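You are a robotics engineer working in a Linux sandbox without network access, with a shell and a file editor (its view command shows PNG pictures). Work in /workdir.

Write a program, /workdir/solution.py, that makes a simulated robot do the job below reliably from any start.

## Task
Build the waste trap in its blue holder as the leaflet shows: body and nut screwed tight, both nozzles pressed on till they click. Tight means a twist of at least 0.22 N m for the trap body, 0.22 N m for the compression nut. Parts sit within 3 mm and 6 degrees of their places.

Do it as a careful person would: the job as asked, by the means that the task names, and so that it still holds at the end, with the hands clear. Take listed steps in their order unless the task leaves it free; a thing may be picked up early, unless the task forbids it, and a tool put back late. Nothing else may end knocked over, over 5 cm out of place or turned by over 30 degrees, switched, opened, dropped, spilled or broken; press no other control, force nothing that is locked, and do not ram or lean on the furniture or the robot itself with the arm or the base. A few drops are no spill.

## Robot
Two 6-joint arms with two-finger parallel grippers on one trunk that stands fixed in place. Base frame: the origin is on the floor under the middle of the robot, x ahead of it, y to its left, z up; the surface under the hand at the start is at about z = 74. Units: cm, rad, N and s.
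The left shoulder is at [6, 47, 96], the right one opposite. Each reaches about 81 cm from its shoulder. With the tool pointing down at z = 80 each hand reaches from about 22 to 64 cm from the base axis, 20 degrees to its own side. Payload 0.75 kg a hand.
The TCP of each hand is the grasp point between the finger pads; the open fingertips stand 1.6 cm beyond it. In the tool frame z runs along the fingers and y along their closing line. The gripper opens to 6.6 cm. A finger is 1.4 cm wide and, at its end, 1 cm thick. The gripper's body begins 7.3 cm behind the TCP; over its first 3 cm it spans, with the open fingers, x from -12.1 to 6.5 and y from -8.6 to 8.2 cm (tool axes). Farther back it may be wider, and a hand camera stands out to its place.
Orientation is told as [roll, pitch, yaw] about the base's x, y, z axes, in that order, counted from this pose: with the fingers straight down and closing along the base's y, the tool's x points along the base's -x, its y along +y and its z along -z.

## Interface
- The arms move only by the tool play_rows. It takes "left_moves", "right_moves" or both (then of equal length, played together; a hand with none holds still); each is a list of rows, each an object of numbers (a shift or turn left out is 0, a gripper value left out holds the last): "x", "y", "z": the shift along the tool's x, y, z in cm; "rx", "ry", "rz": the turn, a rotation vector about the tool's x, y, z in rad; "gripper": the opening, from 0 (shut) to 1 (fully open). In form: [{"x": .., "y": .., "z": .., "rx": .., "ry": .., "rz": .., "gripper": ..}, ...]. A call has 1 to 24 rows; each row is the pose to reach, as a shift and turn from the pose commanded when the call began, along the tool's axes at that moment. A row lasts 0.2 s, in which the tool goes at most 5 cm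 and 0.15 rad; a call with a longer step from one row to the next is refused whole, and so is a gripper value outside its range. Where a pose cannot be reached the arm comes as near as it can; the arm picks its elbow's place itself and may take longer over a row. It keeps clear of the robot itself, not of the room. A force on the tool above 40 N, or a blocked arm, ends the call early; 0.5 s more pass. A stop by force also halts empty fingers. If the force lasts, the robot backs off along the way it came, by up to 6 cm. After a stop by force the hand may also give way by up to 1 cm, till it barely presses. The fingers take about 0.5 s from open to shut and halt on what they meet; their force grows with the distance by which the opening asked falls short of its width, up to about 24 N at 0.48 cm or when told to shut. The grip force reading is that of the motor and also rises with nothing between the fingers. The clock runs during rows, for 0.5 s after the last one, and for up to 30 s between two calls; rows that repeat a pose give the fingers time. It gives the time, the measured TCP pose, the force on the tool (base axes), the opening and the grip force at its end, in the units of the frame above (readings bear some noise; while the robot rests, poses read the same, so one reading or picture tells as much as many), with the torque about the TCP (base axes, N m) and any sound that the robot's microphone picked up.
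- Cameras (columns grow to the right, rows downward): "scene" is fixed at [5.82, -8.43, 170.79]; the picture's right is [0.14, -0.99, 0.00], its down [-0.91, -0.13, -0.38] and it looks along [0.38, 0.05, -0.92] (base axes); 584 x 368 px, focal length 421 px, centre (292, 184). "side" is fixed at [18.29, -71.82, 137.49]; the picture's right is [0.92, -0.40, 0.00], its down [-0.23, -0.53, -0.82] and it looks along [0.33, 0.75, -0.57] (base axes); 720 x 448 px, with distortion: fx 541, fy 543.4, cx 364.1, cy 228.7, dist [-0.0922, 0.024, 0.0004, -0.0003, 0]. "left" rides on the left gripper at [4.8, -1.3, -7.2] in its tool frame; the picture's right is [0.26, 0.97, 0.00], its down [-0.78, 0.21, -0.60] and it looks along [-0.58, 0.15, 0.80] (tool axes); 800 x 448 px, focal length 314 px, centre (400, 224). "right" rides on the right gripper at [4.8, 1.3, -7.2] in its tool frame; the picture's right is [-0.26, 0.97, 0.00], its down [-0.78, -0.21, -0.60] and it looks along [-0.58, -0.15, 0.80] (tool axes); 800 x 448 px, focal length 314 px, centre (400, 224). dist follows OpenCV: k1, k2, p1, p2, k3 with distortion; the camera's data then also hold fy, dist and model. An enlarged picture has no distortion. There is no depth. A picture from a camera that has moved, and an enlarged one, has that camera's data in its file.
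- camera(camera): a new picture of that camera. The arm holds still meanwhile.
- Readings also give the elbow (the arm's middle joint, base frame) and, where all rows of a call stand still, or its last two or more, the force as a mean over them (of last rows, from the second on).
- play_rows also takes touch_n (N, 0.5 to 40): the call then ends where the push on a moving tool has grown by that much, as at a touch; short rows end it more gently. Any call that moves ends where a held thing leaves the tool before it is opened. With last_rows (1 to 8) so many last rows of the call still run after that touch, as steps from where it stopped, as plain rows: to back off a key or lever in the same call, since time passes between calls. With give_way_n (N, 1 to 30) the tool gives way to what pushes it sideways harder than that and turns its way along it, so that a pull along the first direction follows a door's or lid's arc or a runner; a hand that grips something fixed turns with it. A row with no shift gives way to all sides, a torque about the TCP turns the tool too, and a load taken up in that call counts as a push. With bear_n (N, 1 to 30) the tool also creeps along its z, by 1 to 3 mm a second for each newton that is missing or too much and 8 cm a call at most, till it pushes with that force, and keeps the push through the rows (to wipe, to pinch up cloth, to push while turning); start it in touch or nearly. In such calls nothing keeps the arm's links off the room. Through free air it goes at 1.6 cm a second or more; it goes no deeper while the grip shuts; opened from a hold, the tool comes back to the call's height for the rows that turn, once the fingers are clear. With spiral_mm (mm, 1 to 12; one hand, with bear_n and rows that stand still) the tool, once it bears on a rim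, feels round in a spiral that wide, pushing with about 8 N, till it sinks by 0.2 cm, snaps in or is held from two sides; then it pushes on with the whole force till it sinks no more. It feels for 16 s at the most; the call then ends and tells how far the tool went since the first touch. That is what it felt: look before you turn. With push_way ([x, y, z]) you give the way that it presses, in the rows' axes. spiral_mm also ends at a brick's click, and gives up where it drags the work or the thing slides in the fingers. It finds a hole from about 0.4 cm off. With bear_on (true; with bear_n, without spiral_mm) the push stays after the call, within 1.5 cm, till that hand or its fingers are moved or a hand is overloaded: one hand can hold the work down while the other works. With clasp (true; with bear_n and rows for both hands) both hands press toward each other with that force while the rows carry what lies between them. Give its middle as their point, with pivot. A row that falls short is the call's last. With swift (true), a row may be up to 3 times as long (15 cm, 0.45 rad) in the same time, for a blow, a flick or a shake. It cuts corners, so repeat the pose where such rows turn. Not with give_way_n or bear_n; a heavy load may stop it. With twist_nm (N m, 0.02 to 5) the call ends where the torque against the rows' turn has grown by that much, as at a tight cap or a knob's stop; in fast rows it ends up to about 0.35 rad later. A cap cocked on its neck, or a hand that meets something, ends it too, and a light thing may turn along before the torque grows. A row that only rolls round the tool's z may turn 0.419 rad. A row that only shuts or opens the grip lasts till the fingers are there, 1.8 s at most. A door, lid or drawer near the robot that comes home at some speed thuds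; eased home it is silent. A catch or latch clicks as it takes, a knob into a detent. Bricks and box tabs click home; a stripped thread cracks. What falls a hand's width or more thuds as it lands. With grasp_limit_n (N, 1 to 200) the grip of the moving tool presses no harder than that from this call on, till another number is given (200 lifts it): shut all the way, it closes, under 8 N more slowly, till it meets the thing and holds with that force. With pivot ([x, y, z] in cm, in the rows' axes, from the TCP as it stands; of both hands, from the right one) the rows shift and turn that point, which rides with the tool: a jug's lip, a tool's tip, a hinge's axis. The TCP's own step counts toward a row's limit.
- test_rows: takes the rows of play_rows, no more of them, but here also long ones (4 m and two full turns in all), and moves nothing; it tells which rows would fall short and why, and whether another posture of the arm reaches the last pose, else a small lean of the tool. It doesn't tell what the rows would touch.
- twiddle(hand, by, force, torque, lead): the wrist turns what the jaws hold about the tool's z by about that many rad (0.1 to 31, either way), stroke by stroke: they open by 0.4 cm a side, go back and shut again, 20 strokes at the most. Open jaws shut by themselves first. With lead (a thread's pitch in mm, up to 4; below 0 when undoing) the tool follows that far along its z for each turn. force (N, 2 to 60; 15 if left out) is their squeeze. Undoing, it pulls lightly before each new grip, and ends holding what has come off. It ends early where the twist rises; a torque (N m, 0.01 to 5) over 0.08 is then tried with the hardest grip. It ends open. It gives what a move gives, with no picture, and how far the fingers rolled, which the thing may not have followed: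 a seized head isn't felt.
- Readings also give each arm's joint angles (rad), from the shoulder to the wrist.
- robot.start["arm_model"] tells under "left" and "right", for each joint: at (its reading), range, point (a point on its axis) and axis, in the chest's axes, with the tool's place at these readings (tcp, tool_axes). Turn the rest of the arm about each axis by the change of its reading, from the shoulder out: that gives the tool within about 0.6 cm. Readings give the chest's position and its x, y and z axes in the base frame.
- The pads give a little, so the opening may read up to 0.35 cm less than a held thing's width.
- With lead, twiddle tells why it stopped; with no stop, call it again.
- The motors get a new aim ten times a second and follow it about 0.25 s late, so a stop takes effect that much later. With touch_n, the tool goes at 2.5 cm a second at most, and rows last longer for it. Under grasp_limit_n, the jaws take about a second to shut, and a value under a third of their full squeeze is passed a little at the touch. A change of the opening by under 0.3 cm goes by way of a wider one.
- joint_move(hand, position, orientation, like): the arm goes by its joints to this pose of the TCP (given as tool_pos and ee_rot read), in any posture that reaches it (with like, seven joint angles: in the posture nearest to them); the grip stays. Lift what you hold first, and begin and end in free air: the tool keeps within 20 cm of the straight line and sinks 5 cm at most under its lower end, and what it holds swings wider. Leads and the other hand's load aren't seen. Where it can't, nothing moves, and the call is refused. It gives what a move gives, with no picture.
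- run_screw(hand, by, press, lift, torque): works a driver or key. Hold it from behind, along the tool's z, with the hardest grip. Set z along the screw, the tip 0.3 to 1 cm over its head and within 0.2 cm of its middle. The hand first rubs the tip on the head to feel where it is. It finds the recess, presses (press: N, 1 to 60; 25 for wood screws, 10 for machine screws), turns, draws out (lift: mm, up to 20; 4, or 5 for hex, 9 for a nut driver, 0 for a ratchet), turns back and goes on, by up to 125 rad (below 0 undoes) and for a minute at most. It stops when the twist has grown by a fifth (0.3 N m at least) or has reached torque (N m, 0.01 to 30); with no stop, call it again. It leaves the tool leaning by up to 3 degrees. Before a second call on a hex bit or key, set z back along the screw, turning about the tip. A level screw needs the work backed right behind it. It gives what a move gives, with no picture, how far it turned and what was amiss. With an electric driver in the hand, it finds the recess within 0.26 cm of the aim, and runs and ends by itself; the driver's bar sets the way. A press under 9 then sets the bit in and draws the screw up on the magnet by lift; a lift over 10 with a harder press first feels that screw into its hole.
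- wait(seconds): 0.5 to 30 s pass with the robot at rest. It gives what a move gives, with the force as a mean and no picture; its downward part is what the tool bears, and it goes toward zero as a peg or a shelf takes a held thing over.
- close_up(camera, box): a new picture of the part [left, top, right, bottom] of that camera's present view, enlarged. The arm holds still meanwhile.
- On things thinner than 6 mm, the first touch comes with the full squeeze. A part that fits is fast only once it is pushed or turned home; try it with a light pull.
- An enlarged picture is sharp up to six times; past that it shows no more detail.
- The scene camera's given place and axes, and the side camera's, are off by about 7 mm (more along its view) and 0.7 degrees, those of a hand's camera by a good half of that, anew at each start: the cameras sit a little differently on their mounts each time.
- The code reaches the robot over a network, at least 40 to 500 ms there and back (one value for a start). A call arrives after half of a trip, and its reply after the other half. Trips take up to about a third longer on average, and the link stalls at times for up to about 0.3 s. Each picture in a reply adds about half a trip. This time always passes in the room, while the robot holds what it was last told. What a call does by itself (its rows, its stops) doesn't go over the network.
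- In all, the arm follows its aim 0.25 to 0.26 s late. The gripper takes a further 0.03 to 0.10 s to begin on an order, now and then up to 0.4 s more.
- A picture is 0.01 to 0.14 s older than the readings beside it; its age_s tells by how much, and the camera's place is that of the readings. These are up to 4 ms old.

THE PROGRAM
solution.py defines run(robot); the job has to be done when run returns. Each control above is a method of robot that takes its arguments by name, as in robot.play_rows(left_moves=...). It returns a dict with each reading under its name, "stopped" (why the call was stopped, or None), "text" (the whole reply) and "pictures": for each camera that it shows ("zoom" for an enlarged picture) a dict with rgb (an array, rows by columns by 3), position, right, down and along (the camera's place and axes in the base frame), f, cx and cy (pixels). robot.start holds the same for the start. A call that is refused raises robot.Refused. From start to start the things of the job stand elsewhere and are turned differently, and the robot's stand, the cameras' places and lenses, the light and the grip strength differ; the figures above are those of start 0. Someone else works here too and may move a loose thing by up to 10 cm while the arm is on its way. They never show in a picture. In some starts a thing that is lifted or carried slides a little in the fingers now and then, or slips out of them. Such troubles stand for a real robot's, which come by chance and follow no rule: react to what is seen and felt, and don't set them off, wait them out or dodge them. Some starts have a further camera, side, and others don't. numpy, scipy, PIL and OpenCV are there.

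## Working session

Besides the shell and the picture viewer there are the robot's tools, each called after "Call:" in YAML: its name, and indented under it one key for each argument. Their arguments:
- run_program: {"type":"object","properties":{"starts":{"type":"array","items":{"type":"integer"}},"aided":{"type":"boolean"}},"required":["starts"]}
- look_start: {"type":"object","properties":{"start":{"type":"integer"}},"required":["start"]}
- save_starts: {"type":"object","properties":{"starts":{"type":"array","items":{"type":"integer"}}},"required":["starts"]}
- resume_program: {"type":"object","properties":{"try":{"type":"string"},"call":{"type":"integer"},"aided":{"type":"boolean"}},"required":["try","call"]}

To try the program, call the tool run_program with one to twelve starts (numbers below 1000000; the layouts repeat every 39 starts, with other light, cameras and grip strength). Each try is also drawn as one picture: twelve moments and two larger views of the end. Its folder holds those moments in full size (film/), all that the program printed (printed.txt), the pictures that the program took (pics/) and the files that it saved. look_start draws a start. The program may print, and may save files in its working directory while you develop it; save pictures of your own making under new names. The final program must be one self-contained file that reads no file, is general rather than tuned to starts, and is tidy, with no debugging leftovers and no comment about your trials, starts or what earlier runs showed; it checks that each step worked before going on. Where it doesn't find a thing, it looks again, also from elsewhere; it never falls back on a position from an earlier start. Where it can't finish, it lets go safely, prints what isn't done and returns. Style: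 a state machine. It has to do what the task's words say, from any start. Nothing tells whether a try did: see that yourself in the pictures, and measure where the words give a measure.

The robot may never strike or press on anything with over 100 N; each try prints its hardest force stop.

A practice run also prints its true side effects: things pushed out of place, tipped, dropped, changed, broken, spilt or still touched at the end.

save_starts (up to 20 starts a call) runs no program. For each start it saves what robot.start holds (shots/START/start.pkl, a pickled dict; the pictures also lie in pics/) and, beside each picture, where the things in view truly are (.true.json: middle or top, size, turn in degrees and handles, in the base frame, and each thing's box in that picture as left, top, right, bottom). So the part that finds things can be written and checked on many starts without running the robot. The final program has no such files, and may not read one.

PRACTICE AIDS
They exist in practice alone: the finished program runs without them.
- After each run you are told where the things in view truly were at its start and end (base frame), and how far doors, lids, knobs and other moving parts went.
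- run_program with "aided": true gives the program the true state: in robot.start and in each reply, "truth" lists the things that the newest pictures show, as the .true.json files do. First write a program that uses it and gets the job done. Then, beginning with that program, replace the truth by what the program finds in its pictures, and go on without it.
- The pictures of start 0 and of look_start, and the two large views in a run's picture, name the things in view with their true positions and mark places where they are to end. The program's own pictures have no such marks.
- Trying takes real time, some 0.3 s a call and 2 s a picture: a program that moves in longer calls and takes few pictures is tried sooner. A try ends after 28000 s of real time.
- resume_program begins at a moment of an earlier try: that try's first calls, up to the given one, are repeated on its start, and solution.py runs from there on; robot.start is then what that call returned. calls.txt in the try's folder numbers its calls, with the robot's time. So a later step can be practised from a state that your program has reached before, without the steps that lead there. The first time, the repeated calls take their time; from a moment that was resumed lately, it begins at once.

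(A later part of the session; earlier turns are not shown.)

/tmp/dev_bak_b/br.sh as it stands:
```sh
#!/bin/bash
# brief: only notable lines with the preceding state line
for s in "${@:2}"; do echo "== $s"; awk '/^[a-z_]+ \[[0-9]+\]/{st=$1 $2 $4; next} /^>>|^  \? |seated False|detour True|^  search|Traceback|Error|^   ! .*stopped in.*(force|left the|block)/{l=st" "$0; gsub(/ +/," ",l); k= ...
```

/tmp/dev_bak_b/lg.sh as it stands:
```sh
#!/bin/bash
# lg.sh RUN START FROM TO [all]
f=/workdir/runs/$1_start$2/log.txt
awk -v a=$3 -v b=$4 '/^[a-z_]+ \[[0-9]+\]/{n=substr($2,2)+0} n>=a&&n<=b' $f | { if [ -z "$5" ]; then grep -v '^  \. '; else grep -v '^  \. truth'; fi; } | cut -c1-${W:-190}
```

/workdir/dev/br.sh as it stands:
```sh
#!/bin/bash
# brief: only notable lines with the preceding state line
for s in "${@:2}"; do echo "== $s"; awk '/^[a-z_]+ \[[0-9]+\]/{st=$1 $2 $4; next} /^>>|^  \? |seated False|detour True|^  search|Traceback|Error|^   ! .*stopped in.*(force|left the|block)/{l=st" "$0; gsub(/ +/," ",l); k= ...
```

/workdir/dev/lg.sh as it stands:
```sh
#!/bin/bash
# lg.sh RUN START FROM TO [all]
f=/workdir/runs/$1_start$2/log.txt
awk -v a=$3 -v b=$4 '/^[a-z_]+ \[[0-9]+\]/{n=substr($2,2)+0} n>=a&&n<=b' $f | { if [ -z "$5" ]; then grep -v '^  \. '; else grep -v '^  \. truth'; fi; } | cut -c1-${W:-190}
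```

```bash
cd /workdir/dev; bash br.sh 043 326 333 334 335 336 337 338 339 340 341 342 343; grep -h opened ../runs/043_*/log.txt | awk '{d=$5-$3; if (d>0.15||d<-0.15) print}' | head
```

```text
== 326
fetch[165]cone ? pin cone 0.20 -> 0.62 moved [ 0.21 0.41 -0.33] lean 3->18
fetch[387]nozzle ? pin nozzle 0.22 -> 0.29 moved [-0.08 0.11 -0.06] lean 1->7
check[422]nozzle ? pin nozzle 0.38 -> 0.45 moved [0.06 0.07 0.06] lean 1->6
finish[480] >> The trap is built.
== 333
fetch[100]body ? pin body 0.43 -> 0.55 moved [0.01 0.06 0.05] lean 1->0
choose[415]washer ? noway [([64.0, -5.0, 74.7], [0.0, 0.0, 1.0], False)]
choose[415]washer >> Setback: there is no way to grip the washer
search[418]washer ? truly [([63.1, -4.5, 75.0], 24)]
choose[424]washer ? pin washer 0.22 -> 0.66 moved [-0.9 -0.15 0.23] lean 1->24
choose[424]washer ? sight True [([63.2, -5.1, 75.0], 24)]
choose[424]washer ? truly [([63.1, -4.5, 75.0], 24)]
fetch[426]washer ? pin washer 0.28 -> 0.41 moved [ 0.45 0.17 -0.32] lean 25->26
stuck[445]washer ? pin washer 0.34 -> 0.47 moved [ 0.05 -0.15 0. ] lean 1->2
stuck[445]washer >> Setback: the washer doesn't go in
finish[485] >> The trap is built.
== 334
fetch[176]cone ? pin cone 0.29 -> 0.58 moved [0.1 0.05 0.04] lean 4->6
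hover[210]nut ? pin nut 0.15 -> 0.47 moved [ 0. -0.01 -0.43] lean 0->1
hover[322]valve ? pin valve 0.42 -> 0.54 moved [ 0.09 -0.09 -0.2 ] lean 1->1
stuck[368]valve >> Setback: the valve doesn't go in
stuck[384]valve ? pin pipe 0.25 -> 0.56 moved [ 0.04 -0.04 -0.01] lean 1->2
stuck[384]valve >> Setback: the valve doesn't go in
hover[410]valve ? pin pipe 0.35 -> 0.56 moved [-0.03 0.11 0. ] lean 2->0
finish[517] >> The trap is built.
== 335
survey[0]bottom search pipe: [61.83 -3.4 78.69] lean 53
fetch[38]catcher ? pin catcher 0.00 -> 0.50 moved [ 5.98 3.04 -0.01] lean 1->0
choose[90]body plan left score -0.35 pitch 0 detour True from [44.24 6.72 74.44] lean 0 cone to [32.08 27.32 74. ] lean 0 cpu 5.3
choose[110]body plan left score -0.63 pitch 0 detour True from [27.49 10.64 76.2 ] lean 0 nozzle to [34.2 35.28 74. ] lean 0 cpu 13.4
choose[295]pipe plan right score -2.22 pitch 100 detour True from [61.77 -3.44 78.58] lean 54 pipe to [30.85 -2.97 77.08] lean 90 cpu 5.0
fetch[295]pipe ? sight True [([61.0, -3.1, 78.6], 55)]
fetch[295]pipe ? truly [([61.7, -3.2, 78.6], 54)]
set_down[306]pipe ? pin pipe 0.20 -> 0.58 moved [ 0.18 0.26 -1.17] lean 88->87
set_down[306]pipe ? sight True [([31.6, -8.1, 76.0], 87)]
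set_down[306]pipe ? truly [([32.0, -8.3, 75.9], 87)]
fetch[352]valve ? pin valve 0.50 -> 0.57 moved [ 0.05 -0.01 -0.08] lean 2->2
finish[513] >> The trap is built.
== 336
choose[90]body plan right score -0.78 pitch 29 detour True from [ 35.66 -11.06 75.4 ] lean 0 valve to [ 43.9 -18.02 74. ] lean 0 cpu 9.9
choose[111]body plan left score -0.82 pitch 0 detour True from [27.52 -3.32 76.2 ] lean 0 nozzle to [28.08 16.06 74. ] lean 0 cpu 16.7
finish[493] >> The trap is built.
== 337
fetch[14]bottom ? pin bottom 0.24 -> 0.36 moved [ 0.12 -0.08 -0.56] lean 2->2
fetch[14]bottom ? sight False [([28.6, 8.3, 76.9], 0)]
fetch[14]bottom ? truly [([29.1, 8.2, 76.8], 0)]
choose[98]body plan left score -1.10 pitch 0 detour True from [44.79 7.02 79.74] lean 0 pipe to [43.2 19.98 74. ] lean 0 cpu 1.8
check[237]nut ? pin nut 0.26 -> 0.60 moved [ 0.02 0.01 -0.64] lean 1->0
stuck[456]washer ? pin pipe 0.50 -> 0.55 moved [-0.03 -0.03 0. ] lean 1->1
finish[462] >> The trap is built.
== 338
check[68]catcher ? pin catcher 0.39 -> 0.44 moved [ 0.1 -0.06 -0.15] lean 0->0
choose[93]body plan right score -2.81 pitch 29 detour True from [52.77 0.88 74.44] lean 0 cone to [32.84 13.87 74. ] lean 0 cpu 10.0
choose[112]body plan left score -0.02 pitch 6 detour True from [38.02 17.09 74.59] lean 0 washer to [34.79 21.89 74. ] lean 0 cpu 12.0
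finish[464] >> The trap is built.
== 339
choose[92]body plan left score -0.01 pitch 6 detour True from [54.06 20.64 74.44] lean 0 cone to [41.05 31.12 74. ] lean 0 cpu 2.7
choose[109]body plan left score -1.08 pitch 8 detour True from [54.8 10.92 74.58] lean 0 washer to [37.04 25.13 74. ] lean 0 cpu 12.7
check[341]pipe ? pin pipe 0.27 -> 0.41 moved [ 0.03 -0.26 0.06] lean 0->1
fetch[428]nozzle ? pin nozzle 0.29 -> 0.36 moved [-0.14 0.02 -0.07] lean 0->8
check[464]nozzle ? pin nozzle 0.34 -> 0.44 moved [0.15 0.2 0.06] lean 0->6
finish[505] >> The trap is built.
== 340
fetch[372]nozzle ? pin nozzle 0.36 -> 0.44 moved [ 0.1 -0.3 -0.02] lean 1->3
check[408]nozzle ? pin nozzle 0.38 -> 0.45 moved [-0.02 0.04 0.27] lean 0->5
finish[458] >> The trap is built.
== 341
choose[473]nozzle plan right score -2.70 pitch 57 detour True from [54.62 -1.71 76.21] lean 0 nozzle to [ 37.53 -23.29 74. ] lean 0 cpu 5.6
choose[475]nozzle plan right score -4.57 pitch 57 detour True from [54.59 -1.52 76.19] lean 2 nozzle to [ 37.53 -23.29 74. ] lean 0 cpu 5.4
fetch[475]nozzle ? pin nozzle 0.37 -> 0.44 moved [-0. -0.01 0.03] lean 4->1
hover[533]washer ? pin pipe 0.51 -> 0.57 moved [ 0.01 -0.03 0.01] lean 0->0
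finish[548] >> The trap is built.
== 342
survey[0]bottom search pipe: [ 57.96 -21.01 76.02] lean 87
choose[101]body plan right score -2.26 pitch 52 detour True from [56.51 0.34 76.21] lean 0 nozzle to [37.81 10.54 74. ] lean 0 cpu 11.9
choose[126]body plan left score -0.00 pitch 6 detour True from [44.81 13.7 74.59] lean 0 washer to [45.88 24.5 74. ] lean 0 cpu 15.8
fetch[147]body ? pin body 0.00
fetch[147]body ? sight False []
fetch[147]body ? truly [([56.0, 18.6, 77.9], 0)]
search[149]body search body: [56.35 18.01 77.86] lean 0
search[149]body ? truly [([56.0, 18.6, 77.9], 0)]
fetch[425]pipe ? sight True [([57.0, -21.1, 75.9], 87)]
fetch[425]pipe ? truly [([56.9, -20.4, 75.9], 87)]
finish[596] >> The trap is built.
== 343
choose[93]body plan left score -0.21 pitch 6 detour True from [42.02 26.65 74.59] lean 0 washer to [36.6 32.09 74. ] lean 0 cpu 8.7
fetch[334]valve ? pin valve 0.01
fetch[334]valve ? sight False [([43.6, -8.9, 75.4], 0)]
fetch[334]valve ? truly [([41.4, 11.3, 93.1], 0), ([43.3, -9.0, 75.4], 0)]
choose[389]nozzle plan right score -1.31 pitch 29 detour True from [61.05 -9.2 76.18] lean 0 nozzle to [32.78 2.07 74. ] lean 0 cpu 2.5
finish[466] >> The trap is built.
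  . opened 3.16 of 2.00 grip 0.2 F [ 0. -0.  3.] dt 2.0
  . opened 3.15 of 2.00 grip 0.0 F [ 5. -4.  4.] dt 1.9
  . opened 4.11 of 2.88 grip 0.0 F [ 3. -1.  4.] dt 2.0
  . opened 4.04 of 2.88 grip 0.1 F [-0. -0.  3.] dt 1.9
  . opened 3.22 of 2.00 grip 0.0 F [15. 19.  4.] dt 2.3
  . opened 3.26 of 2.00 grip 0.0 F [1. 1. 1.] dt 3.2
  . opened 4.05 of 2.88 grip 0.1 F [5. 8. 5.] dt 2.3
  . opened 4.01 of 2.88 grip 0.0 F [5. 5. 3.] dt 2.2
  . opened 3.16 of 2.00 grip 0.0 F [-0.  1.  3.] dt 2.0
  . opened 3.16 of 2.00 grip 0.0 F [-1.  1.  1.] dt 2.8
```

```bash
cd /workdir/dev; W=170 bash lg.sh 043 334 346 425 all | grep -v '\. look' | head -90
```

```text
hover [353] t=828 valve
  . pin pipe 0.60
  . pin valve 0.46
  . pin pipe 0.60
  . pin valve 0.44
  . after [-0.05 -0.01 10.55] lean 0.3 yaw 165 F [-1. -0. -1.] op 1.04
insert [360] t=852 valve
  . touch [0.09 0.13 9.89] lean 0.3 yaw 165 F [ 6. -7.  3.] op 1.04
  . touch [-0.01 -0.21  9.59] lean 0.5 yaw 165 F [ 0. -1.  6.] op 1.04
  . touch [-0.32 -0.01  9.47] lean 1.0 yaw 165 F [ 2. -4.  9.] op 1.04
  . touch [-0.11  0.05  9.46] lean 0.4 yaw 165 F [-0.  0. 10.] op 1.04
  . touch [0.01 0.05 9.46] lean 0.3 yaw 165 F [ 3. -8. 12.] op 1.04
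  . touch [-0.13 -0.05  9.43] lean 0.6 yaw 165 F [ 4. -5. 13.] op 1.04
  . touch [-0.17  0.01  9.39] lean 0.8 yaw 165 F [ 3. -5. 13.] op 1.04
  . touch [-0.09  0.12  9.39] lean 0.7 yaw 165 F [ 0. -3. 11.] op 1.04
stuck [368] t=872 valve
  . pin pipe 0.51
  . pin valve 0.34
>> Setback: the valve doesn't go in
  . after [ 0.57 -0.08 10.9 ] lean 0.5 yaw 164 F [ 5. -7. -2.] op 1.04
hover [370] t=877 valve
  . pin pipe 0.55
  . pin valve 0.45
  . pin pipe 0.61
  . pin valve 0.45
  . after [ 0.05 -0.04 10.35] lean 0.3 yaw 165 F [ 2. -3. -2.] op 1.04
insert [377] t=892 valve
  . touch [ 0.13 -0.08  9.89] lean 0.2 yaw 165 F [ 2. -2.  3.] op 1.04
  . touch [ 0.   -0.03  9.6 ] lean 0.4 yaw 165 F [0. 1. 5.] op 1.04
  . touch [-0.18 -0.06  9.56] lean 0.7 yaw 165 F [ 1. -1.  7.] op 1.04
  . touch [-0.14  0.11  9.51] lean 0.5 yaw 165 F [-4.  4.  4.] op 1.04
  . touch [-0.37  0.07  9.48] lean 0.9 yaw 165 F [ 2. -4.  9.] op 1.04
  . touch [-0.    0.02  9.5 ] lean 0.6 yaw 165 F [-1. -1.  7.] op 1.04
  . touch [-0.17  0.07  9.48] lean 0.7 yaw 165 F [ 1. -4. 10.] op 1.04
stuck [384] t=910 valve
  ? pin pipe 0.25 -> 0.56 moved [ 0.04 -0.04 -0.01] lean 1->2
  . pin valve 0.36
>> Setback: the valve doesn't go in
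  . after [ 0.49  0.   11.25] lean 2.1 yaw 165 F [ 10. -12.   1.] op 1.04
recover [386] t=915 valve
set_down [387] t=917 valve
  . pin valve 0.53
  . touch [ 22.54  -3.67 -10.26] lean 2.7 yaw -120 F [-9.  4. 15.] op 1.04
  . touch [ 22.48  -3.85 -10.26] lean 2.3 yaw -120 F [-12.   6.  15.] op 1.04
  . touch [ 22.43  -4.09 -10.29] lean 2.5 yaw -120 F [-5.  3. 18.] op 1.04
  . touch [ 22.4   -4.2  -10.31] lean 2.7 yaw -120 F [-5.  1. 18.] op 1.04
  . opened 3.16 of 2.00 grip 0.0 F [-1.  1.  1.] dt 2.8
  . pin valve 0.67
choose [399] t=939 valve
  plan left score -0.18 pitch 11 detour False from [42.01 29.03 75.39] lean 1 valve to [36.33  6.29 91.58] lean 2 cpu 1.5
fetch [399] t=939 valve
  . pin valve 0.62
  . pin valve 0.67
  . grip 1.07 of 1.2 [-0.   -0.1   2.56]
  . pin valve 0.58
hover [410] t=959 valve
  ? pin pipe 0.35 -> 0.56 moved [-0.03  0.11  0.  ] lean 2->0
  . pin valve 0.60
  . pin pipe 0.52
  . pin valve 0.58
  . after [-0.02  0.06 10.32] lean 0.5 yaw -75 F [-2.  2. -4.] op 1.07
insert [414] t=972 valve
  . touch [-0.01  0.04 10.02] lean 0.3 yaw -75 F [ 10. -14.   2.] op 1.07
  . touch [-0.01 -0.02  9.67] lean 0.2 yaw -75 F [  8. -15.   2.] op 1.07
  . touch [ 0.05 -0.03  9.35] lean 0.2 yaw -75 F [  8. -13.   2.] op 1.07
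  . touch [0.04 0.02 8.81] lean 0.1 yaw -75 F [ 2. -3.  4.] op 1.07
  . touch [-0.02 -0.04  8.27] lean 0.1 yaw -75 F [-0. -1.  4.] op 1.07
  . touch [-0.18 -0.13  7.97] lean 0.3 yaw -75 F [-6.  9.  3.] op 1.07
release [420] t=983 valve
  . opened 3.17 of 2.00 grip 0.1 F [-1.  0.  2.] dt 2.0
check [424] t=989 valve
  . pin pipe 0.57
  . pin valve 0.48
  seated True valve [0.03 0.02 8.03] lean 0.1 yaw -74 (seat 8.0)
choose [425] t=989 nozzle
  plan left score -0.12 pitch 0 detour False from [27.35 25.73 76.2 ] lean 1 nozzle to [36.76 16.28 92.79] lean 0 cpu 2.0
fetch [425] t=989 nozzle
  . pin nozzle 0.55
  . pin nozzle 0.54
  . grip 1.79 of 2.08 [0.02 0.11 2.21]
  . pin nozzle 0.53
```

Call:
run_program:
  starts: [344,345,346,347,348,349,350,351,352,353,354,355]
  aided: true

```text
start 344: the program ran to its end; ended at 1149 s after 526 calls; force stops 0; side effects: none; picture: runs/044_start344/film.png
truly, at the start (base frame, cm): trap bottom middle [29.8, 2.9, 76.8], turned 53.0 degrees; crumb catcher middle [31.2, 16.4, 76.5], turned 122.0 degrees; large seal middle [55.1, 4.8, 75.8], turned -91.0 degrees; cone washer middle [59.5, -4.4, 75.0], turned 11.0 degrees; inlet pipe middle [48.1, -25.2, 79.7], turned 24.0 degrees; check valve middle [27.1, -21.8, 75.4], turned -37.0 degrees; check valve middle [45.7, 0.4, 75.4], turned -137.0 degrees; inlet washer middle [58.0, -27.9, 75.4], turned 4.0 degrees; trap body middle [40.3, 10.0, 77.9], turned -106.0 degrees; compression nut middle [28.4, -10.7, 75.1], turned 111.0 degrees; hose nozzle middle [46.0, -5.3, 76.2], turned -125.0 degrees; hose nozzle middle [43.8, -34.2, 76.2], turned -123.0 degrees; hub nut middle [35.0, 25.0, 74.9], turned -90.0 degrees; white jet middle [28.7, 24.4,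 74.6], turned -90.0 degrees; bearing washer middle [43.0, 25.8, 75.7], turned -90.0 degrees; white jet middle [28.7, 29.1, 74.6], turned -90.0 degrees
truly, at the end (base frame, cm): trap bottom middle [36.5, -9.0, 78.0], turned 90.0 degrees; crumb catcher middle [36.6, -9.1, 79.8], turned 173.0 degrees; large seal middle [36.5, -9.1, 79.5], turned -119.0 degrees; cone washer middle [36.5, -9.1, 87.6], turned -62.0 degrees; inlet pipe middle [36.5, -9.1, 89.5], turned -89.0 degrees; check valve middle [36.6, -13.9, 93.1], turned -111.0 degrees; check valve middle [36.4, -4.4, 93.1], turned -105.0 degrees; inlet washer middle [36.5, -9.1, 95.1], turned 35.0 degrees; trap body middle [36.6, -10.6, 83.6], turned -87.0 degrees; compression nut middle [36.5, -9.0, 87.3], turned -17.0 degrees; hose nozzle middle [36.4, -4.4, 94.6], turned 12.0 degrees; hose nozzle middle [36.6, -13.8, 94.5], turned -81.0 degrees; orange jet middle [28.7, 38.5, 74.8], turned -90.0 degrees; orange jet middle [28.7, 33.8, 74.8], turned -90.0 degrees; drain valve middle [35.0, 37.0, 75.1], turned -90.0 degrees; cloth rail middle [34.9, -47.7, 74.7], turned -90.0 degrees
Setback: the body has left the fingers
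Setback: the pipe has left the fingers
The trap is built.

start 345: the program ran to its end; ended at 1145 s after 490 calls; force stops 0; side effects: none; picture: runs/044_start345/film.png
truly, at the start (base frame, cm): trap bottom middle [32.0, 5.8, 76.8], turned 167.0 degrees; crumb catcher middle [41.4, 15.5, 76.5], turned -178.0 degrees; large seal middle [53.5, 6.0, 75.8], turned -90.0 degrees; cone washer middle [59.8, -4.6, 74.4], turned 159.0 degrees; inlet pipe middle [43.5, -14.2, 79.7], turned 10.0 degrees; check valve middle [30.4, -23.7, 75.4], turned -9.0 degrees; check valve middle [28.5, -12.7, 75.4], turned -53.0 degrees; inlet washer middle [55.4, -27.5, 75.4], turned -179.0 degrees; trap body middle [40.1, 6.1, 77.9], turned -91.0 degrees; compression nut middle [28.5, -6.3, 75.1], turned 98.0 degrees; hose nozzle middle [39.4, -23.5, 76.2], turned 168.0 degrees; hose nozzle middle [38.4, -33.1, 76.2], turned 153.0 degrees; white jet middle [28.7, 24.4, 74.6], turned -90.0 degrees; parts board middle [53.5, -9.0, 75.5], turned -90.0 degrees; hub nut middle [35.0, 25.0, 74.9], turned -90.0 degrees; white jet middle [28.7, 29.1, 74.6], turned -90.0 degrees
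truly, at the end (base frame, cm): trap bottom middle [36.5, -9.0, 78.0], turned 90.0 degrees; crumb catcher middle [36.5, -9.0, 79.8], turned 150.0 degrees; large seal middle [36.5, -9.0, 79.5], turned -118.0 degrees; cone washer middle [36.5, -8.9, 87.6], turned 159.0 degrees; inlet pipe middle [36.5, -8.9, 89.5], turned 91.0 degrees; check valve middle [36.5, -4.2, 93.1], turned -38.0 degrees; check valve middle [36.6, -13.7, 93.1], turned 127.0 degrees; inlet washer middle [36.5, -8.9, 95.1], turned -166.0 degrees; trap body middle [36.5, -10.5, 83.6], turned -89.0 degrees; compression nut middle [36.5, -9.0, 87.3], turned -27.0 degrees; hose nozzle middle [36.5, -13.7, 94.5], turned 167.0 degrees; hose nozzle middle [36.4, -4.2, 94.6], turned -152.0 degrees; orange jet middle [28.7, 38.5, 74.8], turned -90.0 degrees; orange jet middle [28.7, 33.8, 74.8], turned -90.0 degrees; drain valve middle [35.0, 37.0, 75.1], turned -90.0 degrees; cloth rail middle [34.9, -47.7, 74.7], turned -90.0 degrees
The trap is built.

start 346: the program ran to its end; ended at 1317 s after 595 calls; force stops 0; side effects: none; picture: runs/044_start346/film.png
truly, at the start (base frame, cm): trap bottom middle [37.9, 2.8, 76.8], turned 85.0 degrees; crumb catcher middle [37.5, 25.7, 76.5], turned -146.0 degrees; large seal middle [63.9, 27.5, 75.8], turned -93.0 degrees; cone washer middle [59.5, 17.3, 75.2], turned -92.0 degrees; inlet pipe middle [65.4, 5.9, 80.5], turned -115.0 degrees; check valve middle [37.2, -7.0, 75.4], turned 41.0 degrees; check valve middle [44.7, -20.4, 75.4], turned -165.0 degrees; inlet washer middle [49.2, 25.6, 74.6], turned -118.0 degrees; trap body middle [47.6, 14.7, 77.9], turned 83.0 degrees; compression nut middle [37.9, 13.8,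 75.1], turned -139.0 degrees; hose nozzle middle [60.6, -15.5, 76.2], turned 104.0 degrees; hose nozzle middle [52.5, -9.6, 76.2], turned -77.0 degrees; white jet middle [38.7, 34.4, 74.6], turned -90.0 degrees; hub nut middle [45.0, 35.0, 74.9], turned -90.0 degrees; white jet middle [38.7, 39.1, 74.6], turned -90.0 degrees; orange jet middle [38.7, 43.8, 74.8], turned -90.0 degrees
truly, at the end (base frame, cm): trap bottom middle [46.5, 1.0, 78.0], turned 90.0 degrees; crumb catcher middle [46.5, 1.0, 79.8], turned -162.0 degrees; large seal middle [46.5, 0.9, 79.5], turned -122.0 degrees; cone washer middle [46.5, 1.0, 87.5], turned -137.0 degrees; inlet pipe middle [46.5, 0.9, 89.5], turned 89.0 degrees; check valve middle [46.6, 5.7, 93.1], turned 11.0 degrees; check valve middle [46.4, -3.8, 93.1], turned -136.0 degrees; inlet washer middle [46.5, 0.9, 95.1], turned -133.0 degrees; trap body middle [46.5, -0.6, 83.6], turned -91.0 degrees; compression nut middle [46.5, 0.9, 87.3], turned 62.0 degrees; hose nozzle middle [46.4, -3.9, 94.5], turned 131.0 degrees; hose nozzle middle [46.5, 5.7, 94.5], turned -122.0 degrees; orange jet middle [38.7, 43.8, 74.8], turned -90.0 degrees; orange jet middle [38.7, 48.5, 74.8], turned -90.0 degrees; white jet middle [38.7, 39.1, 74.6], turned -90.0 degrees; white jet middle [38.7, 34.4, 74.6], turned -90.0 degrees
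Setback: the nozzle isn't home yet
The trap is built.

start 347: the program ran to its end; ended at 1011 s after 467 calls; force stops 0; side effects: none; picture: runs/044_start347/film.png
truly, at the start (base frame, cm): trap bottom middle [33.6, 5.0, 76.8], turned -15.0 degrees; crumb catcher middle [43.3, 25.9, 76.5], turned -9.0 degrees; large seal middle [58.5, 21.0, 75.8], turned -90.0 degrees; cone washer middle [64.4, 12.1, 74.4], turned 78.0 degrees; inlet pipe middle [50.1, 11.4, 79.7], turned 2.0 degrees; check valve middle [46.5, -8.2, 75.4], turned 109.0 degrees; check valve middle [36.2, -14.8, 75.4], turned -127.0 degrees; inlet washer middle [44.8, 32.5, 74.6], turned 68.0 degrees; trap body middle [36.7, 16.9, 77.9], turned 178.0 degrees; compression nut middle [49.9, -1.0, 75.1], turned -160.0 degrees; hose nozzle middle [33.6, -6.6, 76.2], turned 68.0 degrees; hose nozzle middle [48.8, -19.2, 76.2], turned -102.0 degrees; cloth rail middle [39.9, -32.7, 74.7], turned -90.0 degrees; white jet middle [33.7, 39.4, 74.6], turned -90.0 degrees; hub nut middle [40.0, 40.0, 74.9], turned -90.0 degrees; parts board middle [58.5, 6.0, 75.5], turned -90.0 degrees
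truly, at the end (base frame, cm): trap bottom middle [41.5, 6.0, 78.0], turned 29.0 degrees; crumb catcher middle [41.4, 6.0, 79.8], turned -17.0 degrees; large seal middle [41.4, 6.0, 79.5], turned 165.0 degrees; cone washer middle [41.5, 6.0, 87.5], turned 63.0 degrees; inlet pipe middle [41.5, 5.9, 89.5], turned 92.0 degrees; check valve middle [41.7, 1.2, 93.1], turned 111.0 degrees; check valve middle [41.3, 10.7, 93.1], turned -125.0 degrees; inlet washer middle [41.5, 5.9, 95.1], turned 54.0 degrees; trap body middle [41.5, 4.4, 83.6], turned -91.0 degrees; compression nut middle [41.5, 6.0, 87.3], turned -33.0 degrees; hose nozzle middle [41.3, 10.7, 94.5], turned 96.0 degrees; hose nozzle middle [41.7, 1.2, 94.5], turned 46.0 degrees; orange jet middle [33.7, 48.8, 74.8], turned -90.0 degrees; white jet middle [33.7, 44.1, 74.6], turned -90.0 degrees; white jet middle [33.7, 39.4, 74.6], turned -90.0 degrees; pump cover middle [40.0, 46.3, 74.8], turned -90.0 degrees
The trap is built.

start 348: the program ran to its end; ended at 1008 s after 464 calls; force stops 0; side effects: none; picture: runs/044_start348/film.png
truly, at the start (base frame, cm): trap bottom middle [34.6, 17.4, 76.8], turned 175.0 degrees; crumb catcher middle [45.9, 32.3, 76.5], turned -96.0 degrees; large seal middle [58.5, 21.0, 75.8], turned -90.0 degrees; cone washer middle [57.8, 6.2, 75.2], turned -113.0 degrees; inlet pipe middle [61.1, -4.3, 80.5], turned 8.0 degrees; check valve middle [51.1, -18.0, 75.4], turned -167.0 degrees; check valve middle [51.2, -3.4, 75.4], turned -105.0 degrees; inlet washer middle [31.3, -0.7, 74.6], turned -102.0 degrees; trap body middle [48.3, 16.7, 77.9], turned 51.0 degrees; compression nut middle [43.0, -15.2, 75.1], turned -71.0 degrees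; hose nozzle middle [31.3, 7.1, 76.2], turned 88.0 degrees; hose nozzle middle [56.5, -17.8, 76.2], turned -24.0 degrees; white jet middle [33.7, 39.4, 74.6], turned -90.0 degrees; hub nut middle [40.0, 40.0, 74.9], turned -90.0 degrees; parts board middle [58.5, 6.0, 75.5], turned -90.0 degrees; white jet middle [33.7, 44.1, 74.6], turned -90.0 degrees
truly, at the end (base frame, cm): trap bottom middle [41.5, 6.0, 78.0], turned 149.0 degrees; crumb catcher middle [41.6, 6.0, 79.8], turned -112.0 degrees; large seal middle [41.5, 6.1, 79.5], turned -122.0 degrees; cone washer middle [41.6, 6.1, 87.6], turned -132.0 degrees; inlet pipe middle [41.5, 6.0, 89.5], turned 90.0 degrees; check valve middle [41.5, 10.8, 93.1], turned -92.0 degrees; inlet washer middle [41.5, 6.1, 95.1], turned -86.0 degrees; trap body middle [41.5, 4.5, 83.6], turned -90.0 degrees; compression nut middle [41.5, 6.0, 87.3], turned 84.0 degrees; hose nozzle middle [41.5, 10.8, 94.6], turned 85.0 degrees; hose nozzle middle [41.5, 1.3, 94.5], turned 3.0 degrees; white jet middle [33.7, 44.1, 74.6], turned -90.0 degrees; orange jet middle [33.7, 48.8, 74.8], turned -90.0 degrees; white jet middle [33.7, 39.4, 74.6], turned -90.0 degrees; orange jet middle [33.7, 53.5, 74.8], turned -90.0 degrees; pump cover middle [40.0, 46.3, 74.8], turned -90.0 degrees
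The trap is built.

start 349: the program ran to its end; ended at 944 s after 453 calls; force stops 0; side effects: none; picture: runs/044_start349/film.png
truly, at the start (base frame, cm): trap bottom middle [45.3, 5.6, 76.8], turned -79.0 degrees; crumb catcher middle [57.7, 18.8, 76.5], turned -72.0 degrees; large seal middle [59.7, 8.4, 75.8], turned -90.0 degrees; cone washer middle [38.3, -19.9, 74.4], turned -86.0 degrees; inlet pipe middle [53.0, -13.5, 79.7], turned 89.0 degrees; check valve middle [29.2, -34.8, 75.4], turned -35.0 degrees; check valve middle [32.3, -25.3, 75.4], turned 39.0 degrees; inlet washer middle [56.2, -34.7, 74.6], turned 56.0 degrees; trap body middle [37.8, 16.7, 77.9], turned 168.0 degrees; compression nut middle [33.0, -4.9, 75.1], turned -78.0 degrees; hose nozzle middle [47.6, -28.2, 76.2], turned -77.0 degrees; hose nozzle middle [39.0, -34.5, 76.2], turned -143.0 degrees; cloth rail middle [39.9, -47.7, 74.7], turned -90.0 degrees; caddy frame middle [55.5, -51.0, 77.0], turned -93.0 degrees; white jet middle [33.7, 24.4, 74.6], turned -90.0 degrees; hub nut middle [40.0, 25.0, 74.9], turned -90.0 degrees
truly, at the end (base frame, cm): trap bottom middle [41.5, -9.0, 78.0], turned -91.0 degrees; crumb catcher middle [41.5, -9.0, 79.8], turned -100.0 degrees; large seal middle [41.5, -9.1, 79.5], turned -120.0 degrees; cone washer middle [41.5, -9.0, 87.6], turned -89.0 degrees; inlet pipe middle [41.5, -9.0, 89.5], turned 91.0 degrees; check valve middle [41.6, -13.8, 93.1], turned -85.0 degrees; check valve middle [41.4, -4.2, 93.1], turned 96.0 degrees; inlet washer middle [41.5, -9.0, 95.1], turned 86.0 degrees; trap body middle [41.4, -10.6, 83.6], turned -93.0 degrees; compression nut middle [41.5, -9.0, 87.3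], turned -24.0 degrees; hose nozzle middle [41.5, -13.8, 94.6], turned -33.0 degrees; hose nozzle middle [41.4, -4.3, 94.6], turned -94.0 degrees; orange jet middle [33.7, 38.5, 74.8], turned -90.0 degrees; orange jet middle [33.7, 33.8, 74.8], turned -90.0 degrees; drain valve middle [40.0, 37.0, 75.1], turned -90.0 degrees; white jet middle [33.7, 29.1, 74.6], turned -90.0 degrees
The trap is built.

start 350: the program ran to its end; ended at 981 s after 448 calls; force stops 0; side effects: none; picture: runs/044_start350/film.png
truly, at the start (base frame, cm): trap bottom middle [35.2, -12.0, 76.8], turned -114.0 degrees; crumb catcher middle [36.9, 26.5, 76.5], turned 87.0 degrees; large seal middle [57.1, 18.9, 75.8], turned -90.0 degrees; cone washer middle [33.8, 11.6, 74.4], turned 167.0 degrees; inlet pipe middle [53.7, -19.5, 76.2], turned 161.0 degrees; check valve middle [43.7, -10.4, 75.4], turned 85.0 degrees; check valve middle [40.1, -24.5, 75.4], turned -71.0 degrees; inlet washer middle [50.6, -17.6, 74.6], turned -167.0 degrees; trap body middle [45.8, 26.1, 77.9], turned -147.0 degrees; compression nut middle [30.8, -3.6, 75.1], turned 175.0 degrees; hose nozzle middle [32.1, 5.2, 76.2], turned 2.0 degrees; hose nozzle middle [49.2, -9.0, 76.2], turned 68.0 degrees; cloth rail middle [39.9, -37.7, 74.7], turned -90.0 degrees; caddy frame middle [55.5, -41.0, 77.0], turned -93.0 degrees; leaflet middle [74.8, -9.3, 87.3], turned -87.0 degrees; drip dish middle [38.5, -60.5, 75.8], turned -90.0 degrees
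truly, at the end (base frame, cm): trap bottom middle [41.5, 1.0, 78.0], turned -90.0 degrees; crumb catcher middle [41.5, 1.1, 79.8], turned 56.0 degrees; large seal middle [41.5, 1.1, 79.5], turned -106.0 degrees; cone washer middle [41.5, 1.1, 87.5], turned 149.0 degrees; inlet pipe middle [41.5, 1.1, 89.5], turned -90.0 degrees; check valve middle [41.5, -3.7, 93.1], turned 94.0 degrees; check valve middle [41.5, 6.0, 93.1], turned 48.0 degrees; inlet washer middle [41.5, 1.1, 95.1], turned -165.0 degrees; trap body middle [41.5, -0.5, 83.6], turned -90.0 degrees; compression nut middle [41.5, 1.0, 87.3], turned -28.0 degrees; hose nozzle middle [41.5, 5.9, 94.5], turned 17.0 degrees; hose nozzle middle [41.5, -3.7, 94.5], turned 38.0 degrees; orange jet middle [33.7, 43.8, 74.8], turned -90.0 degrees; orange jet middle [33.7, 48.5, 74.8], turned -90.0 degrees; white jet middle [33.7, 39.1, 74.6], turned -90.0 degrees; white jet middle [33.7, 34.4, 74.6], turned -90.0 degrees
The trap is built.

start 351: the program ran to its end; ended at 1174 s after 493 calls; force stops 0; side effects: none; picture: runs/044_start351/film.png
truly, at the start (base frame, cm): trap bottom middle [49.5, -4.0, 76.8], turned -172.0 degrees; crumb catcher middle [35.6, 22.6, 76.5], turned 2.0 degrees; large seal middle [58.5, 11.0, 75.8], turned -90.0 degrees; cone washer middle [62.0, 19.9, 74.4], turned 166.0 degrees; inlet pipe middle [49.1, -19.0, 75.9], turned 82.0 degrees; check valve middle [50.7, -10.4, 75.4], turned 53.0 degrees; check valve middle [38.7, -14.2, 74.8], turned -107.0 degrees; inlet washer middle [43.8, -27.9, 74.6], turned -88.0 degrees; trap body middle [38.4, 12.8, 77.9], turned 165.0 degrees; compression nut middle [33.2, 2.5, 75.1], turned -124.0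 degrees; hose nozzle middle [47.5, 5.7, 76.2], turned 93.0 degrees; hose nozzle middle [36.1, -16.6, 76.2], turned 133.0 degrees; white jet middle [33.7, 29.4, 74.6], turned -90.0 degrees; hub nut middle [40.0, 30.0, 74.9], turned -90.0 degrees; white jet middle [33.7, 34.1, 74.6], turned -90.0 degrees; bearing washer middle [48.0, 30.8, 75.7], turned -90.0 degrees
truly, at the end (base frame, cm): trap bottom middle [41.5, -4.0, 78.0], turned -150.0 degrees; crumb catcher middle [41.5, -4.1, 79.8], turned -12.0 degrees; large seal middle [41.5, -4.0, 79.5], turned -104.0 degrees; cone washer middle [41.5, -3.9, 87.5], turned 133.0 degrees; inlet pipe middle [41.5, -3.9, 89.5], turned -91.0 degrees; check valve middle [41.6, 0.9, 93.1], turned 17.0 degrees; check valve middle [41.4, -8.7, 93.1], turned -95.0 degrees; inlet washer middle [41.5, -3.9, 95.1], turned -74.0 degrees; trap body middle [41.5, -5.5, 83.6], turned -90.0 degrees; compression nut middle [41.5, -4.0, 87.3], turned 63.0 degrees; hose nozzle middle [41.3, -8.6, 94.6], turned 153.0 degrees; hose nozzle middle [41.6, 0.8, 94.6], turned 114.0 degrees; orange jet middle [33.7, 43.5, 74.8], turned -90.0 degrees; orange jet middle [33.7, 38.8, 74.8], turned -90.0 degrees; white jet middle [33.7, 34.1, 74.6], turned -90.0 degrees; drain valve middle [40.0, 42.0, 75.1], turned -90.0 degrees
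The trap is built.

start 352: the program ran to its end; ended at 1023 s after 471 calls; force stops 0; side effects: none; picture: runs/044_start352/film.png
truly, at the start (base frame, cm): trap bottom middle [33.1, 22.4, 76.8], turned 54.0 degrees; crumb catcher middle [35.5, 13.6, 76.5], turned 151.0 degrees; large seal middle [53.8, 20.0, 75.8], turned -92.0 degrees; cone washer middle [57.6, 7.1, 75.1], turned -74.0 degrees; inlet pipe middle [56.3, -8.3, 80.5], turned 102.0 degrees; check valve middle [62.0, -19.5, 75.4], turned -99.0 degrees; check valve middle [45.0, -9.6, 75.4], turned -78.0 degrees; inlet washer middle [42.4, 15.0, 74.6], turned -69.0 degrees; trap body middle [28.6, 4.0, 77.9], turned 42.0 degrees; compression nut middle [36.7, -17.3, 75.1], turned 74.0 degrees; hose nozzle middle [55.1, -20.7, 76.2], turned 85.0 degrees; hose nozzle middle [32.2, -24.5, 76.2], turned -152.0 degrees; hub nut middle [35.0, 35.0, 74.9], turned -90.0 degrees; cloth rail middle [34.9, -37.7, 74.7], turned -90.0 degrees; bearing washer middle [43.0, 35.8, 75.7], turned -90.0 degrees; white jet middle [28.7, 34.4, 74.6], turned -90.0 degrees
truly, at the end (base frame, cm): trap bottom middle [36.5, 1.1, 78.0], turned 90.0 degrees; crumb catcher middle [36.6, 1.2, 79.8], turned 133.0 degrees; large seal middle [36.5, 1.1, 79.5], turned -138.0 degrees; cone washer middle [36.6, 1.0, 87.6], turned -73.0 degrees; inlet pipe middle [36.5, 1.1, 89.5], turned 92.0 degrees; check valve middle [36.4, 5.9, 93.1], turned -113.0 degrees; check valve middle [36.7, -3.7, 93.1], turned -104.0 degrees; inlet washer middle [36.6, 1.1, 95.1], turned -69.0 degrees; trap body middle [36.5, -0.5, 83.6], turned -90.0 degrees; compression nut middle [36.5, 1.0, 87.3], turned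 -96.0 degrees; hose nozzle middle [36.4, 5.8, 94.5], turned 115.0 degrees; hose nozzle middle [36.7, -3.7, 94.5], turned -133.0 degrees; orange jet middle [28.7, 43.8, 74.8], turned -90.0 degrees; orange jet middle [28.7, 48.5, 74.8], turned -90.0 degrees; white jet middle [28.7, 39.1, 74.6], turned -90.0 degrees; drain valve middle [35.0, 47.0, 75.1], turned -90.0 degrees
Setback: the bottom has left the fingers
The trap is built.

start 353: the program ran to its end; ended at 1199 s after 558 calls; force stops 0; side effects: none; picture: runs/044_start353/film.png
truly, at the start (base frame, cm): trap bottom middle [34.1, 14.0, 76.8], turned 10.0 degrees; crumb catcher middle [44.2, 15.7, 76.5], turned -27.0 degrees; large seal middle [58.5, 6.0, 75.8], turned -90.0 degrees; cone washer middle [50.8, -5.8, 74.4], turned 82.0 degrees; inlet pipe middle [48.1, -16.1, 79.7], turned 170.0 degrees; check valve middle [33.3, -8.1, 75.4], turned 124.0 degrees; check valve middle [33.1, -0.5, 75.4], turned 132.0 degrees; inlet washer middle [36.2, -22.1, 74.6], turned 16.0 degrees; trap body middle [46.0, 6.8, 77.9], turned -19.0 degrees; compression nut middle [53.4, -34.1, 75.1], turned 16.0 degrees; hose nozzle middle [35.2, 4.9, 76.2], turned -33.0 degrees; hose nozzle middle [40.4, -33.4, 76.2], turned 91.0 degrees; white jet middle [33.7, 24.4, 74.6], turned -90.0 degrees; hub nut middle [40.0, 25.0, 74.9], turned -90.0 degrees; white jet middle [33.7, 29.1, 74.6], turned -90.0 degrees; cloth rail middle [39.9, -47.7, 74.7], turned -90.0 degrees
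truly, at the end (base frame, cm): trap bottom middle [41.5, -9.0, 78.0], turned -90.0 degrees; crumb catcher middle [41.4, -9.0, 79.8], turned -11.0 degrees; large seal middle [41.5, -9.0, 79.5], turned -119.0 degrees; cone washer middle [41.4, -9.0, 87.6], turned -137.0 degrees; inlet pipe middle [41.5, -8.9, 89.5], turned 90.0 degrees; check valve middle [41.5, -13.8, 93.1], turned -115.0 degrees; check valve middle [41.5, -4.2, 93.1], turned 69.0 degrees; inlet washer middle [41.5, -9.0, 95.1], turned 45.0 degrees; trap body middle [41.5, -10.5, 83.6], turned -90.0 degrees; compression nut middle [41.5, -9.0, 87.3], turned 69.0 degrees; hose nozzle middle [41.5, -13.7, 94.6], turned -50.0 degrees; hose nozzle middle [41.4, -4.2, 94.5], turned 134.0 degrees; orange jet middle [33.7, 38.5, 74.8], turned -90.0 degrees; orange jet middle [33.7, 33.8, 74.8], turned -90.0 degrees; drain valve middle [40.0, 37.0, 75.1], turned -90.0 degrees; white jet middle [33.7, 29.1, 74.6], turned -90.0 degrees
Setback: the cone doesn't go in
Setback: the cone doesn't go in
Setback: the valve doesn't go in
The trap is built.

start 354: the program ran to its end; ended at 966 s after 432 calls; force stops 0; side effects: none; picture: runs/044_start354/film.png
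truly, at the start (base frame, cm): trap bottom middle [33.7, -4.9, 76.8], turned -118.0 degrees; crumb catcher middle [46.5, 5.5, 76.5], turned 73.0 degrees; large seal middle [58.5, 6.0, 75.8], turned -90.0 degrees; cone washer middle [65.0, -11.6, 74.4], turned -104.0 degrees; inlet pipe middle [60.2, -27.2, 80.5], turned 32.0 degrees; check valve middle [52.5, 4.0, 75.4], turned -174.0 degrees; check valve middle [49.7, -9.4, 75.4], turned 55.0 degrees; inlet washer middle [33.7, 3.8, 74.6], turned 84.0 degrees; trap body middle [35.6, 12.1, 77.9], turned -160.0 degrees; compression nut middle [34.1, -23.3, 75.1], turned -146.0 degrees; hose nozzle middle [46.6, -31.0, 76.2], turned 16.0 degrees; hose nozzle middle [43.2, -22.4, 76.2], turned -22.0 degrees; white jet middle [33.7, 24.4, 74.6], turned -90.0 degrees; hub nut middle [40.0, 25.0, 74.9], turned -90.0 degrees; white jet middle [33.7, 29.1, 74.6], turned -90.0 degrees; cloth rail middle [39.9, -47.7, 74.7], turned -90.0 degrees
truly, at the end (base frame, cm): trap bottom middle [41.5, -9.0, 78.0], turned -150.0 degrees; crumb catcher middle [41.5, -8.9, 79.8], turned 48.0 degrees; large seal middle [41.5, -8.9, 79.5], turned -107.0 degrees; cone washer middle [41.5, -9.0, 87.6], turned -28.0 degrees; inlet pipe middle [41.5, -9.0, 89.5], turned 88.0 degrees; check valve middle [41.7, -4.2, 93.1], turned 169.0 degrees; check valve middle [41.4, -13.8, 93.1], turned -3.0 degrees; inlet washer middle [41.5, -9.0, 95.1], turned 38.0 degrees; trap body middle [41.5, -10.5, 83.6], turned -90.0 degrees; compression nut middle [41.5, -9.0, 87.3], turned 57.0 degrees; hose nozzle middle [41.7, -4.3, 94.5], turned 46.0 degrees; hose nozzle middle [41.4, -13.8, 94.5], turned -25.0 degrees; orange jet middle [33.7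, 38.5, 74.8], turned -90.0 degrees; orange jet middle [33.7, 33.8, 74.8], turned -90.0 degrees; drain valve middle [40.0, 37.0, 75.1], turned -90.0 degrees; white jet middle [33.7, 29.1, 74.6], turned -90.0 degrees
The trap is built.

start 355: the program ran to its end; ended at 1026 s after 450 calls; force stops 0; side effects: none; picture: runs/044_start355/film.png
truly, at the start (base frame, cm): trap bottom middle [28.7, 22.4, 76.8], turned -89.0 degrees; crumb catcher middle [31.7, -9.1, 76.5], turned 65.0 degrees; large seal middle [53.5, 16.0, 75.8], turned -90.0 degrees; cone washer middle [56.5, 2.6, 75.2], turned -55.0 degrees; inlet pipe middle [56.3, -13.3, 80.5], turned -70.0 degrees; check valve middle [39.4, -7.9, 75.4], turned 115.0 degrees; check valve middle [33.6, -16.6, 75.4], turned -157.0 degrees; inlet washer middle [50.2, 27.8, 74.6], turned 133.0 degrees; trap body middle [40.3, 21.3, 77.9], turned -133.0 degrees; compression nut middle [44.7, 7.6, 75.1], turned -54.0 degrees; hose nozzle middle [28.1, 9.7, 76.2], turned -40.0 degrees; hose nozzle middle [30.8, -24.0, 76.2], turned -4.0 degrees; hub nut middle [35.0, 35.0, 74.9], turned -90.0 degrees; bearing washer middle [43.0, 35.8, 75.7], turned -90.0 degrees; white jet middle [28.7, 34.4, 74.6], turned -90.0 degrees; parts board middle [53.5, 1.0, 75.5], turned -90.0 degrees
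truly, at the end (base frame, cm): trap bottom middle [36.5, 1.0, 78.0], turned -30.0 degrees; crumb catcher middle [36.6, 1.1, 79.8], turned 65.0 degrees; large seal middle [36.6, 1.1, 79.5], turned -122.0 degrees; cone washer middle [36.5, 1.0, 87.6], turned -69.0 degrees; inlet pipe middle [36.5, 1.1, 89.5], turned -91.0 degrees; check valve middle [36.5, -3.7, 93.1], turned 97.0 degrees; check valve middle [36.6, 5.8, 93.1], turned -176.0 degrees; inlet washer middle [36.6, 1.1, 95.1], turned 72.0 degrees; trap body middle [36.5, -0.5, 83.6], turned -90.0 degrees; compression nut middle [36.5, 1.0, 87.3], turned 133.0 degrees; hose nozzle middle [36.3, -3.6, 94.6], turned 16.0 degrees; hose nozzle middle [36.6, 5.8, 94.6], turned -49.0 degrees; orange jet middle [28.7, 43.8, 74.8], turned -90.0 degrees; orange jet middle [28.7, 48.5, 74.8], turned -90.0 degrees; white jet middle [28.7, 39.1, 74.6], turned -90.0 degrees; drain valve middle [35.0, 47.0, 75.1], turned -90.0 degrees
The trap is built.
```

```bash
cd /workdir/dev; bash br.sh 044 344 346 352 353 | grep -v '? pin'; echo; grep -B32 -A22 "nozzle isn't home" ../runs/044_start346/log.txt | grep -v -e '\. look' -e truth | cut -c1-150
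```

```text
== 344
choose[112]body plan right score -0.59 pitch 0 detour True from [ 28.08 -10.77 75.09] lean 0 nut to [ 29.21 -33.05 74. ] lean 0 cpu 4.1
hover[143]body ! [144] stopped in row 11 (left hand): the held thing left the tool | 
hover[143]body >> Setback: the body has left the fingers
search[147]body search body: [39.21 10.48 77.88] lean 0
search[147]body ? truly [([39.7, 10.5, 77.9], 0)]
choose[155]body ? sight True [([39.2, 10.5, 77.9], 0)]
choose[155]body ? truly [([39.7, 10.5, 77.9], 0)]
hover[345]pipe ! [346] stopped in row 11 (right hand): the held thing left the tool | 
hover[345]pipe >> Setback: the pipe has left the fingers
search[349]pipe search pipe: [ 47.31 -21.4 79.73] lean 0
search[349]pipe ? truly [([47.6, -21.4, 79.7], 0)]
choose[357]pipe ? sight True [([47.3, -21.4, 79.7], 0)]
choose[357]pipe ? truly [([47.6, -21.4, 79.7], 0)]
finish[525] >> The trap is built.
== 346
choose[387]pipe plan left score -2.11 pitch 52 detour True from [65.76 5.66 80.61] lean 0 pipe to [41.9 16.85 74. ] lean 0 cpu 1.3
check[557]nozzle >> Setback: the nozzle isn't home yet
check[557]nozzle seated False nozzle [-0.19 0.09 8.63] lean 5.8 yaw -44 (seat 8.55)
finish[594] >> The trap is built.
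== 352
hover[26]bottom ! [27] stopped in row 11 (left hand): the held thing left the tool | 
hover[26]bottom >> Setback: the bottom has left the fingers
search[30]bottom search catcher: [36.09 10.16 76.5 ] lean 0
search[30]bottom search bottom: [33.47 17.06 76.81] lean 0
search[30]bottom ? truly [([33.9, 16.8, 76.8], 0)]
choose[38]bottom ? sight True [([33.4, 17.0, 76.8], 0)]
choose[38]bottom ? truly [([33.9, 16.8, 76.8], 0)]
finish[470] >> The trap is built.
== 353
choose[107]body plan right score -0.92 pitch 6 detour True from [50.68 -6.61 74.44] lean 0 cone to [ 46.3 -27.76 74. ] lean 0 cpu 2.8
choose[130]body plan right score -1.73 pitch 0 detour True from [ 47.95 -16.93 79.74] lean 0 pipe to [ 46.28 -33.76 74. ] lean 0 cpu 1.5
fetch[223]cone ? sight False []
fetch[223]cone ? truly [([49.0, -19.8, 74.4], 0)]
search[227]cone search cone: [ 48.77 -20.56 74.44] lean 0
search[227]cone ? truly [([49.0, -19.8, 74.4], 0)]
stuck[253]cone >> Setback: the cone doesn't go in
stuck[426]valve >> Setback: the valve doesn't go in
finish[557] >> The trap is built.

  ? pin nozzle 0.35 -> 0.45 moved [ 0.   -0.08 -0.1 ] lean 0->7
hover [531] t=1192 nozzle
  . pin pipe 0.46
  . pin nozzle 0.46
  . pin pipe 0.47
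  . pin nozzle 0.43
  . after [-0.04  0.06 11.84] lean 0.7 yaw -45 F [5. 6. 2.] op 1.79
insert [538] t=1210 nozzle
  . touch [-0.02  0.07 11.4 ] lean 0.1 yaw -45 F [-0. -0.  4.] op 1.79
  . touch [ 0.04  0.03 10.83] lean 0.1 yaw -45 F [1. 0. 5.] op 1.79
  . touch [ 0.03  0.03 10.24] lean 0.4 yaw -45 F [-2. -3.  3.] op 1.79
  . touch [-0.04 -0.02  9.73] lean 0.4 yaw -45 F [1. 1. 5.] op 1.79
  . touch [-0.04  0.04  9.31] lean 0.4 yaw -45 F [1. 1. 4.] op 1.79
  . touch [-0.13  0.04  9.17] lean 0.5 yaw -45 F [1. 0. 4.] op 1.79
  . touch [-0.15  0.    9.12] lean 0.3 yaw -45 F [1. 2. 7.] op 1.79
press [545] t=1218 nozzle
  . touch [-0.08 -0.11  8.94] lean 0.4 yaw -45 F [-3. -2.  4.] op 1.79
  . touch [-0.15  0.01  8.76] lean 1.0 yaw -45 F [-0.  1.  8.] op 1.79
  . touch [-0.15 -0.01  8.72] lean 1.5 yaw -44 F [ 3.  4. 10.] op 1.79
  . touch [-0.21  0.02  8.64] lean 1.7 yaw -44 F [ 3.  4. 11.] op 1.79
  . touch [-0.23 -0.01  8.61] lean 1.9 yaw -44 F [ 2.  4. 14.] op 1.79
  . touch [-0.22 -0.01  8.58] lean 2.1 yaw -44 F [-0.  3. 15.] op 1.79
  . touch [-0.38  0.01  8.52] lean 2.5 yaw -44 F [-0.  3. 15.] op 1.79
  . touch [-0.42  0.02  8.38] lean 2.1 yaw -44 F [-3. -1. 16.] op 1.79
release [553] t=1228 nozzle
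  . opened 4.09 of 2.88 grip 0.0 F [-1. -1.  2.] dt 2.2
check [557] t=1234 nozzle
  . pin pipe 0.46
  ? pin nozzle 0.36 -> 0.44 moved [0.09 0.19 0.04] lean 1->6
>> Setback: the nozzle isn't home yet
  seated False nozzle [-0.19  0.09  8.63] lean 5.8 yaw -44 (seat 8.55)
choose [558] t=1234 nozzle
  plan left score -0.40 pitch 20 detour False from [47.01  5.48 94.65] lean 6 nozzle to [46.98  5.53 92.84] lean 1 cpu 0.3
fetch [558] t=1234 nozzle
  ? pin nozzle 0.42 -> 0.50 moved [0.   0.04 0.06] lean 10->12
  . pin nozzle 0.42
  . grip 1.83 of 2.08 [0.07 0.05 2.4 ]
  . touch [-0.22  0.1   8.61] lean 0.3 yaw -44 F [ 14. -13.   2.] op 1.83
insert [567] t=1261 nozzle
press [567] t=1261 nozzle
   ! [568]  | heard: snap
  . touch [-0.17  0.33  8.45] lean 0.7 yaw -44 F [ 9. -7. 14.] op 1.83
release [568] t=1262 nozzle
  . opened 4.02 of 2.88 grip 0.0 F [ 5. -4.  5.] dt 1.8
check [572] t=1267 nozzle
  . pin pipe 0.62
  . pin nozzle 0.43
  seated True nozzle [0.02 0.01 8.64] lean 1.8 yaw -45 (seat 8.55)
```

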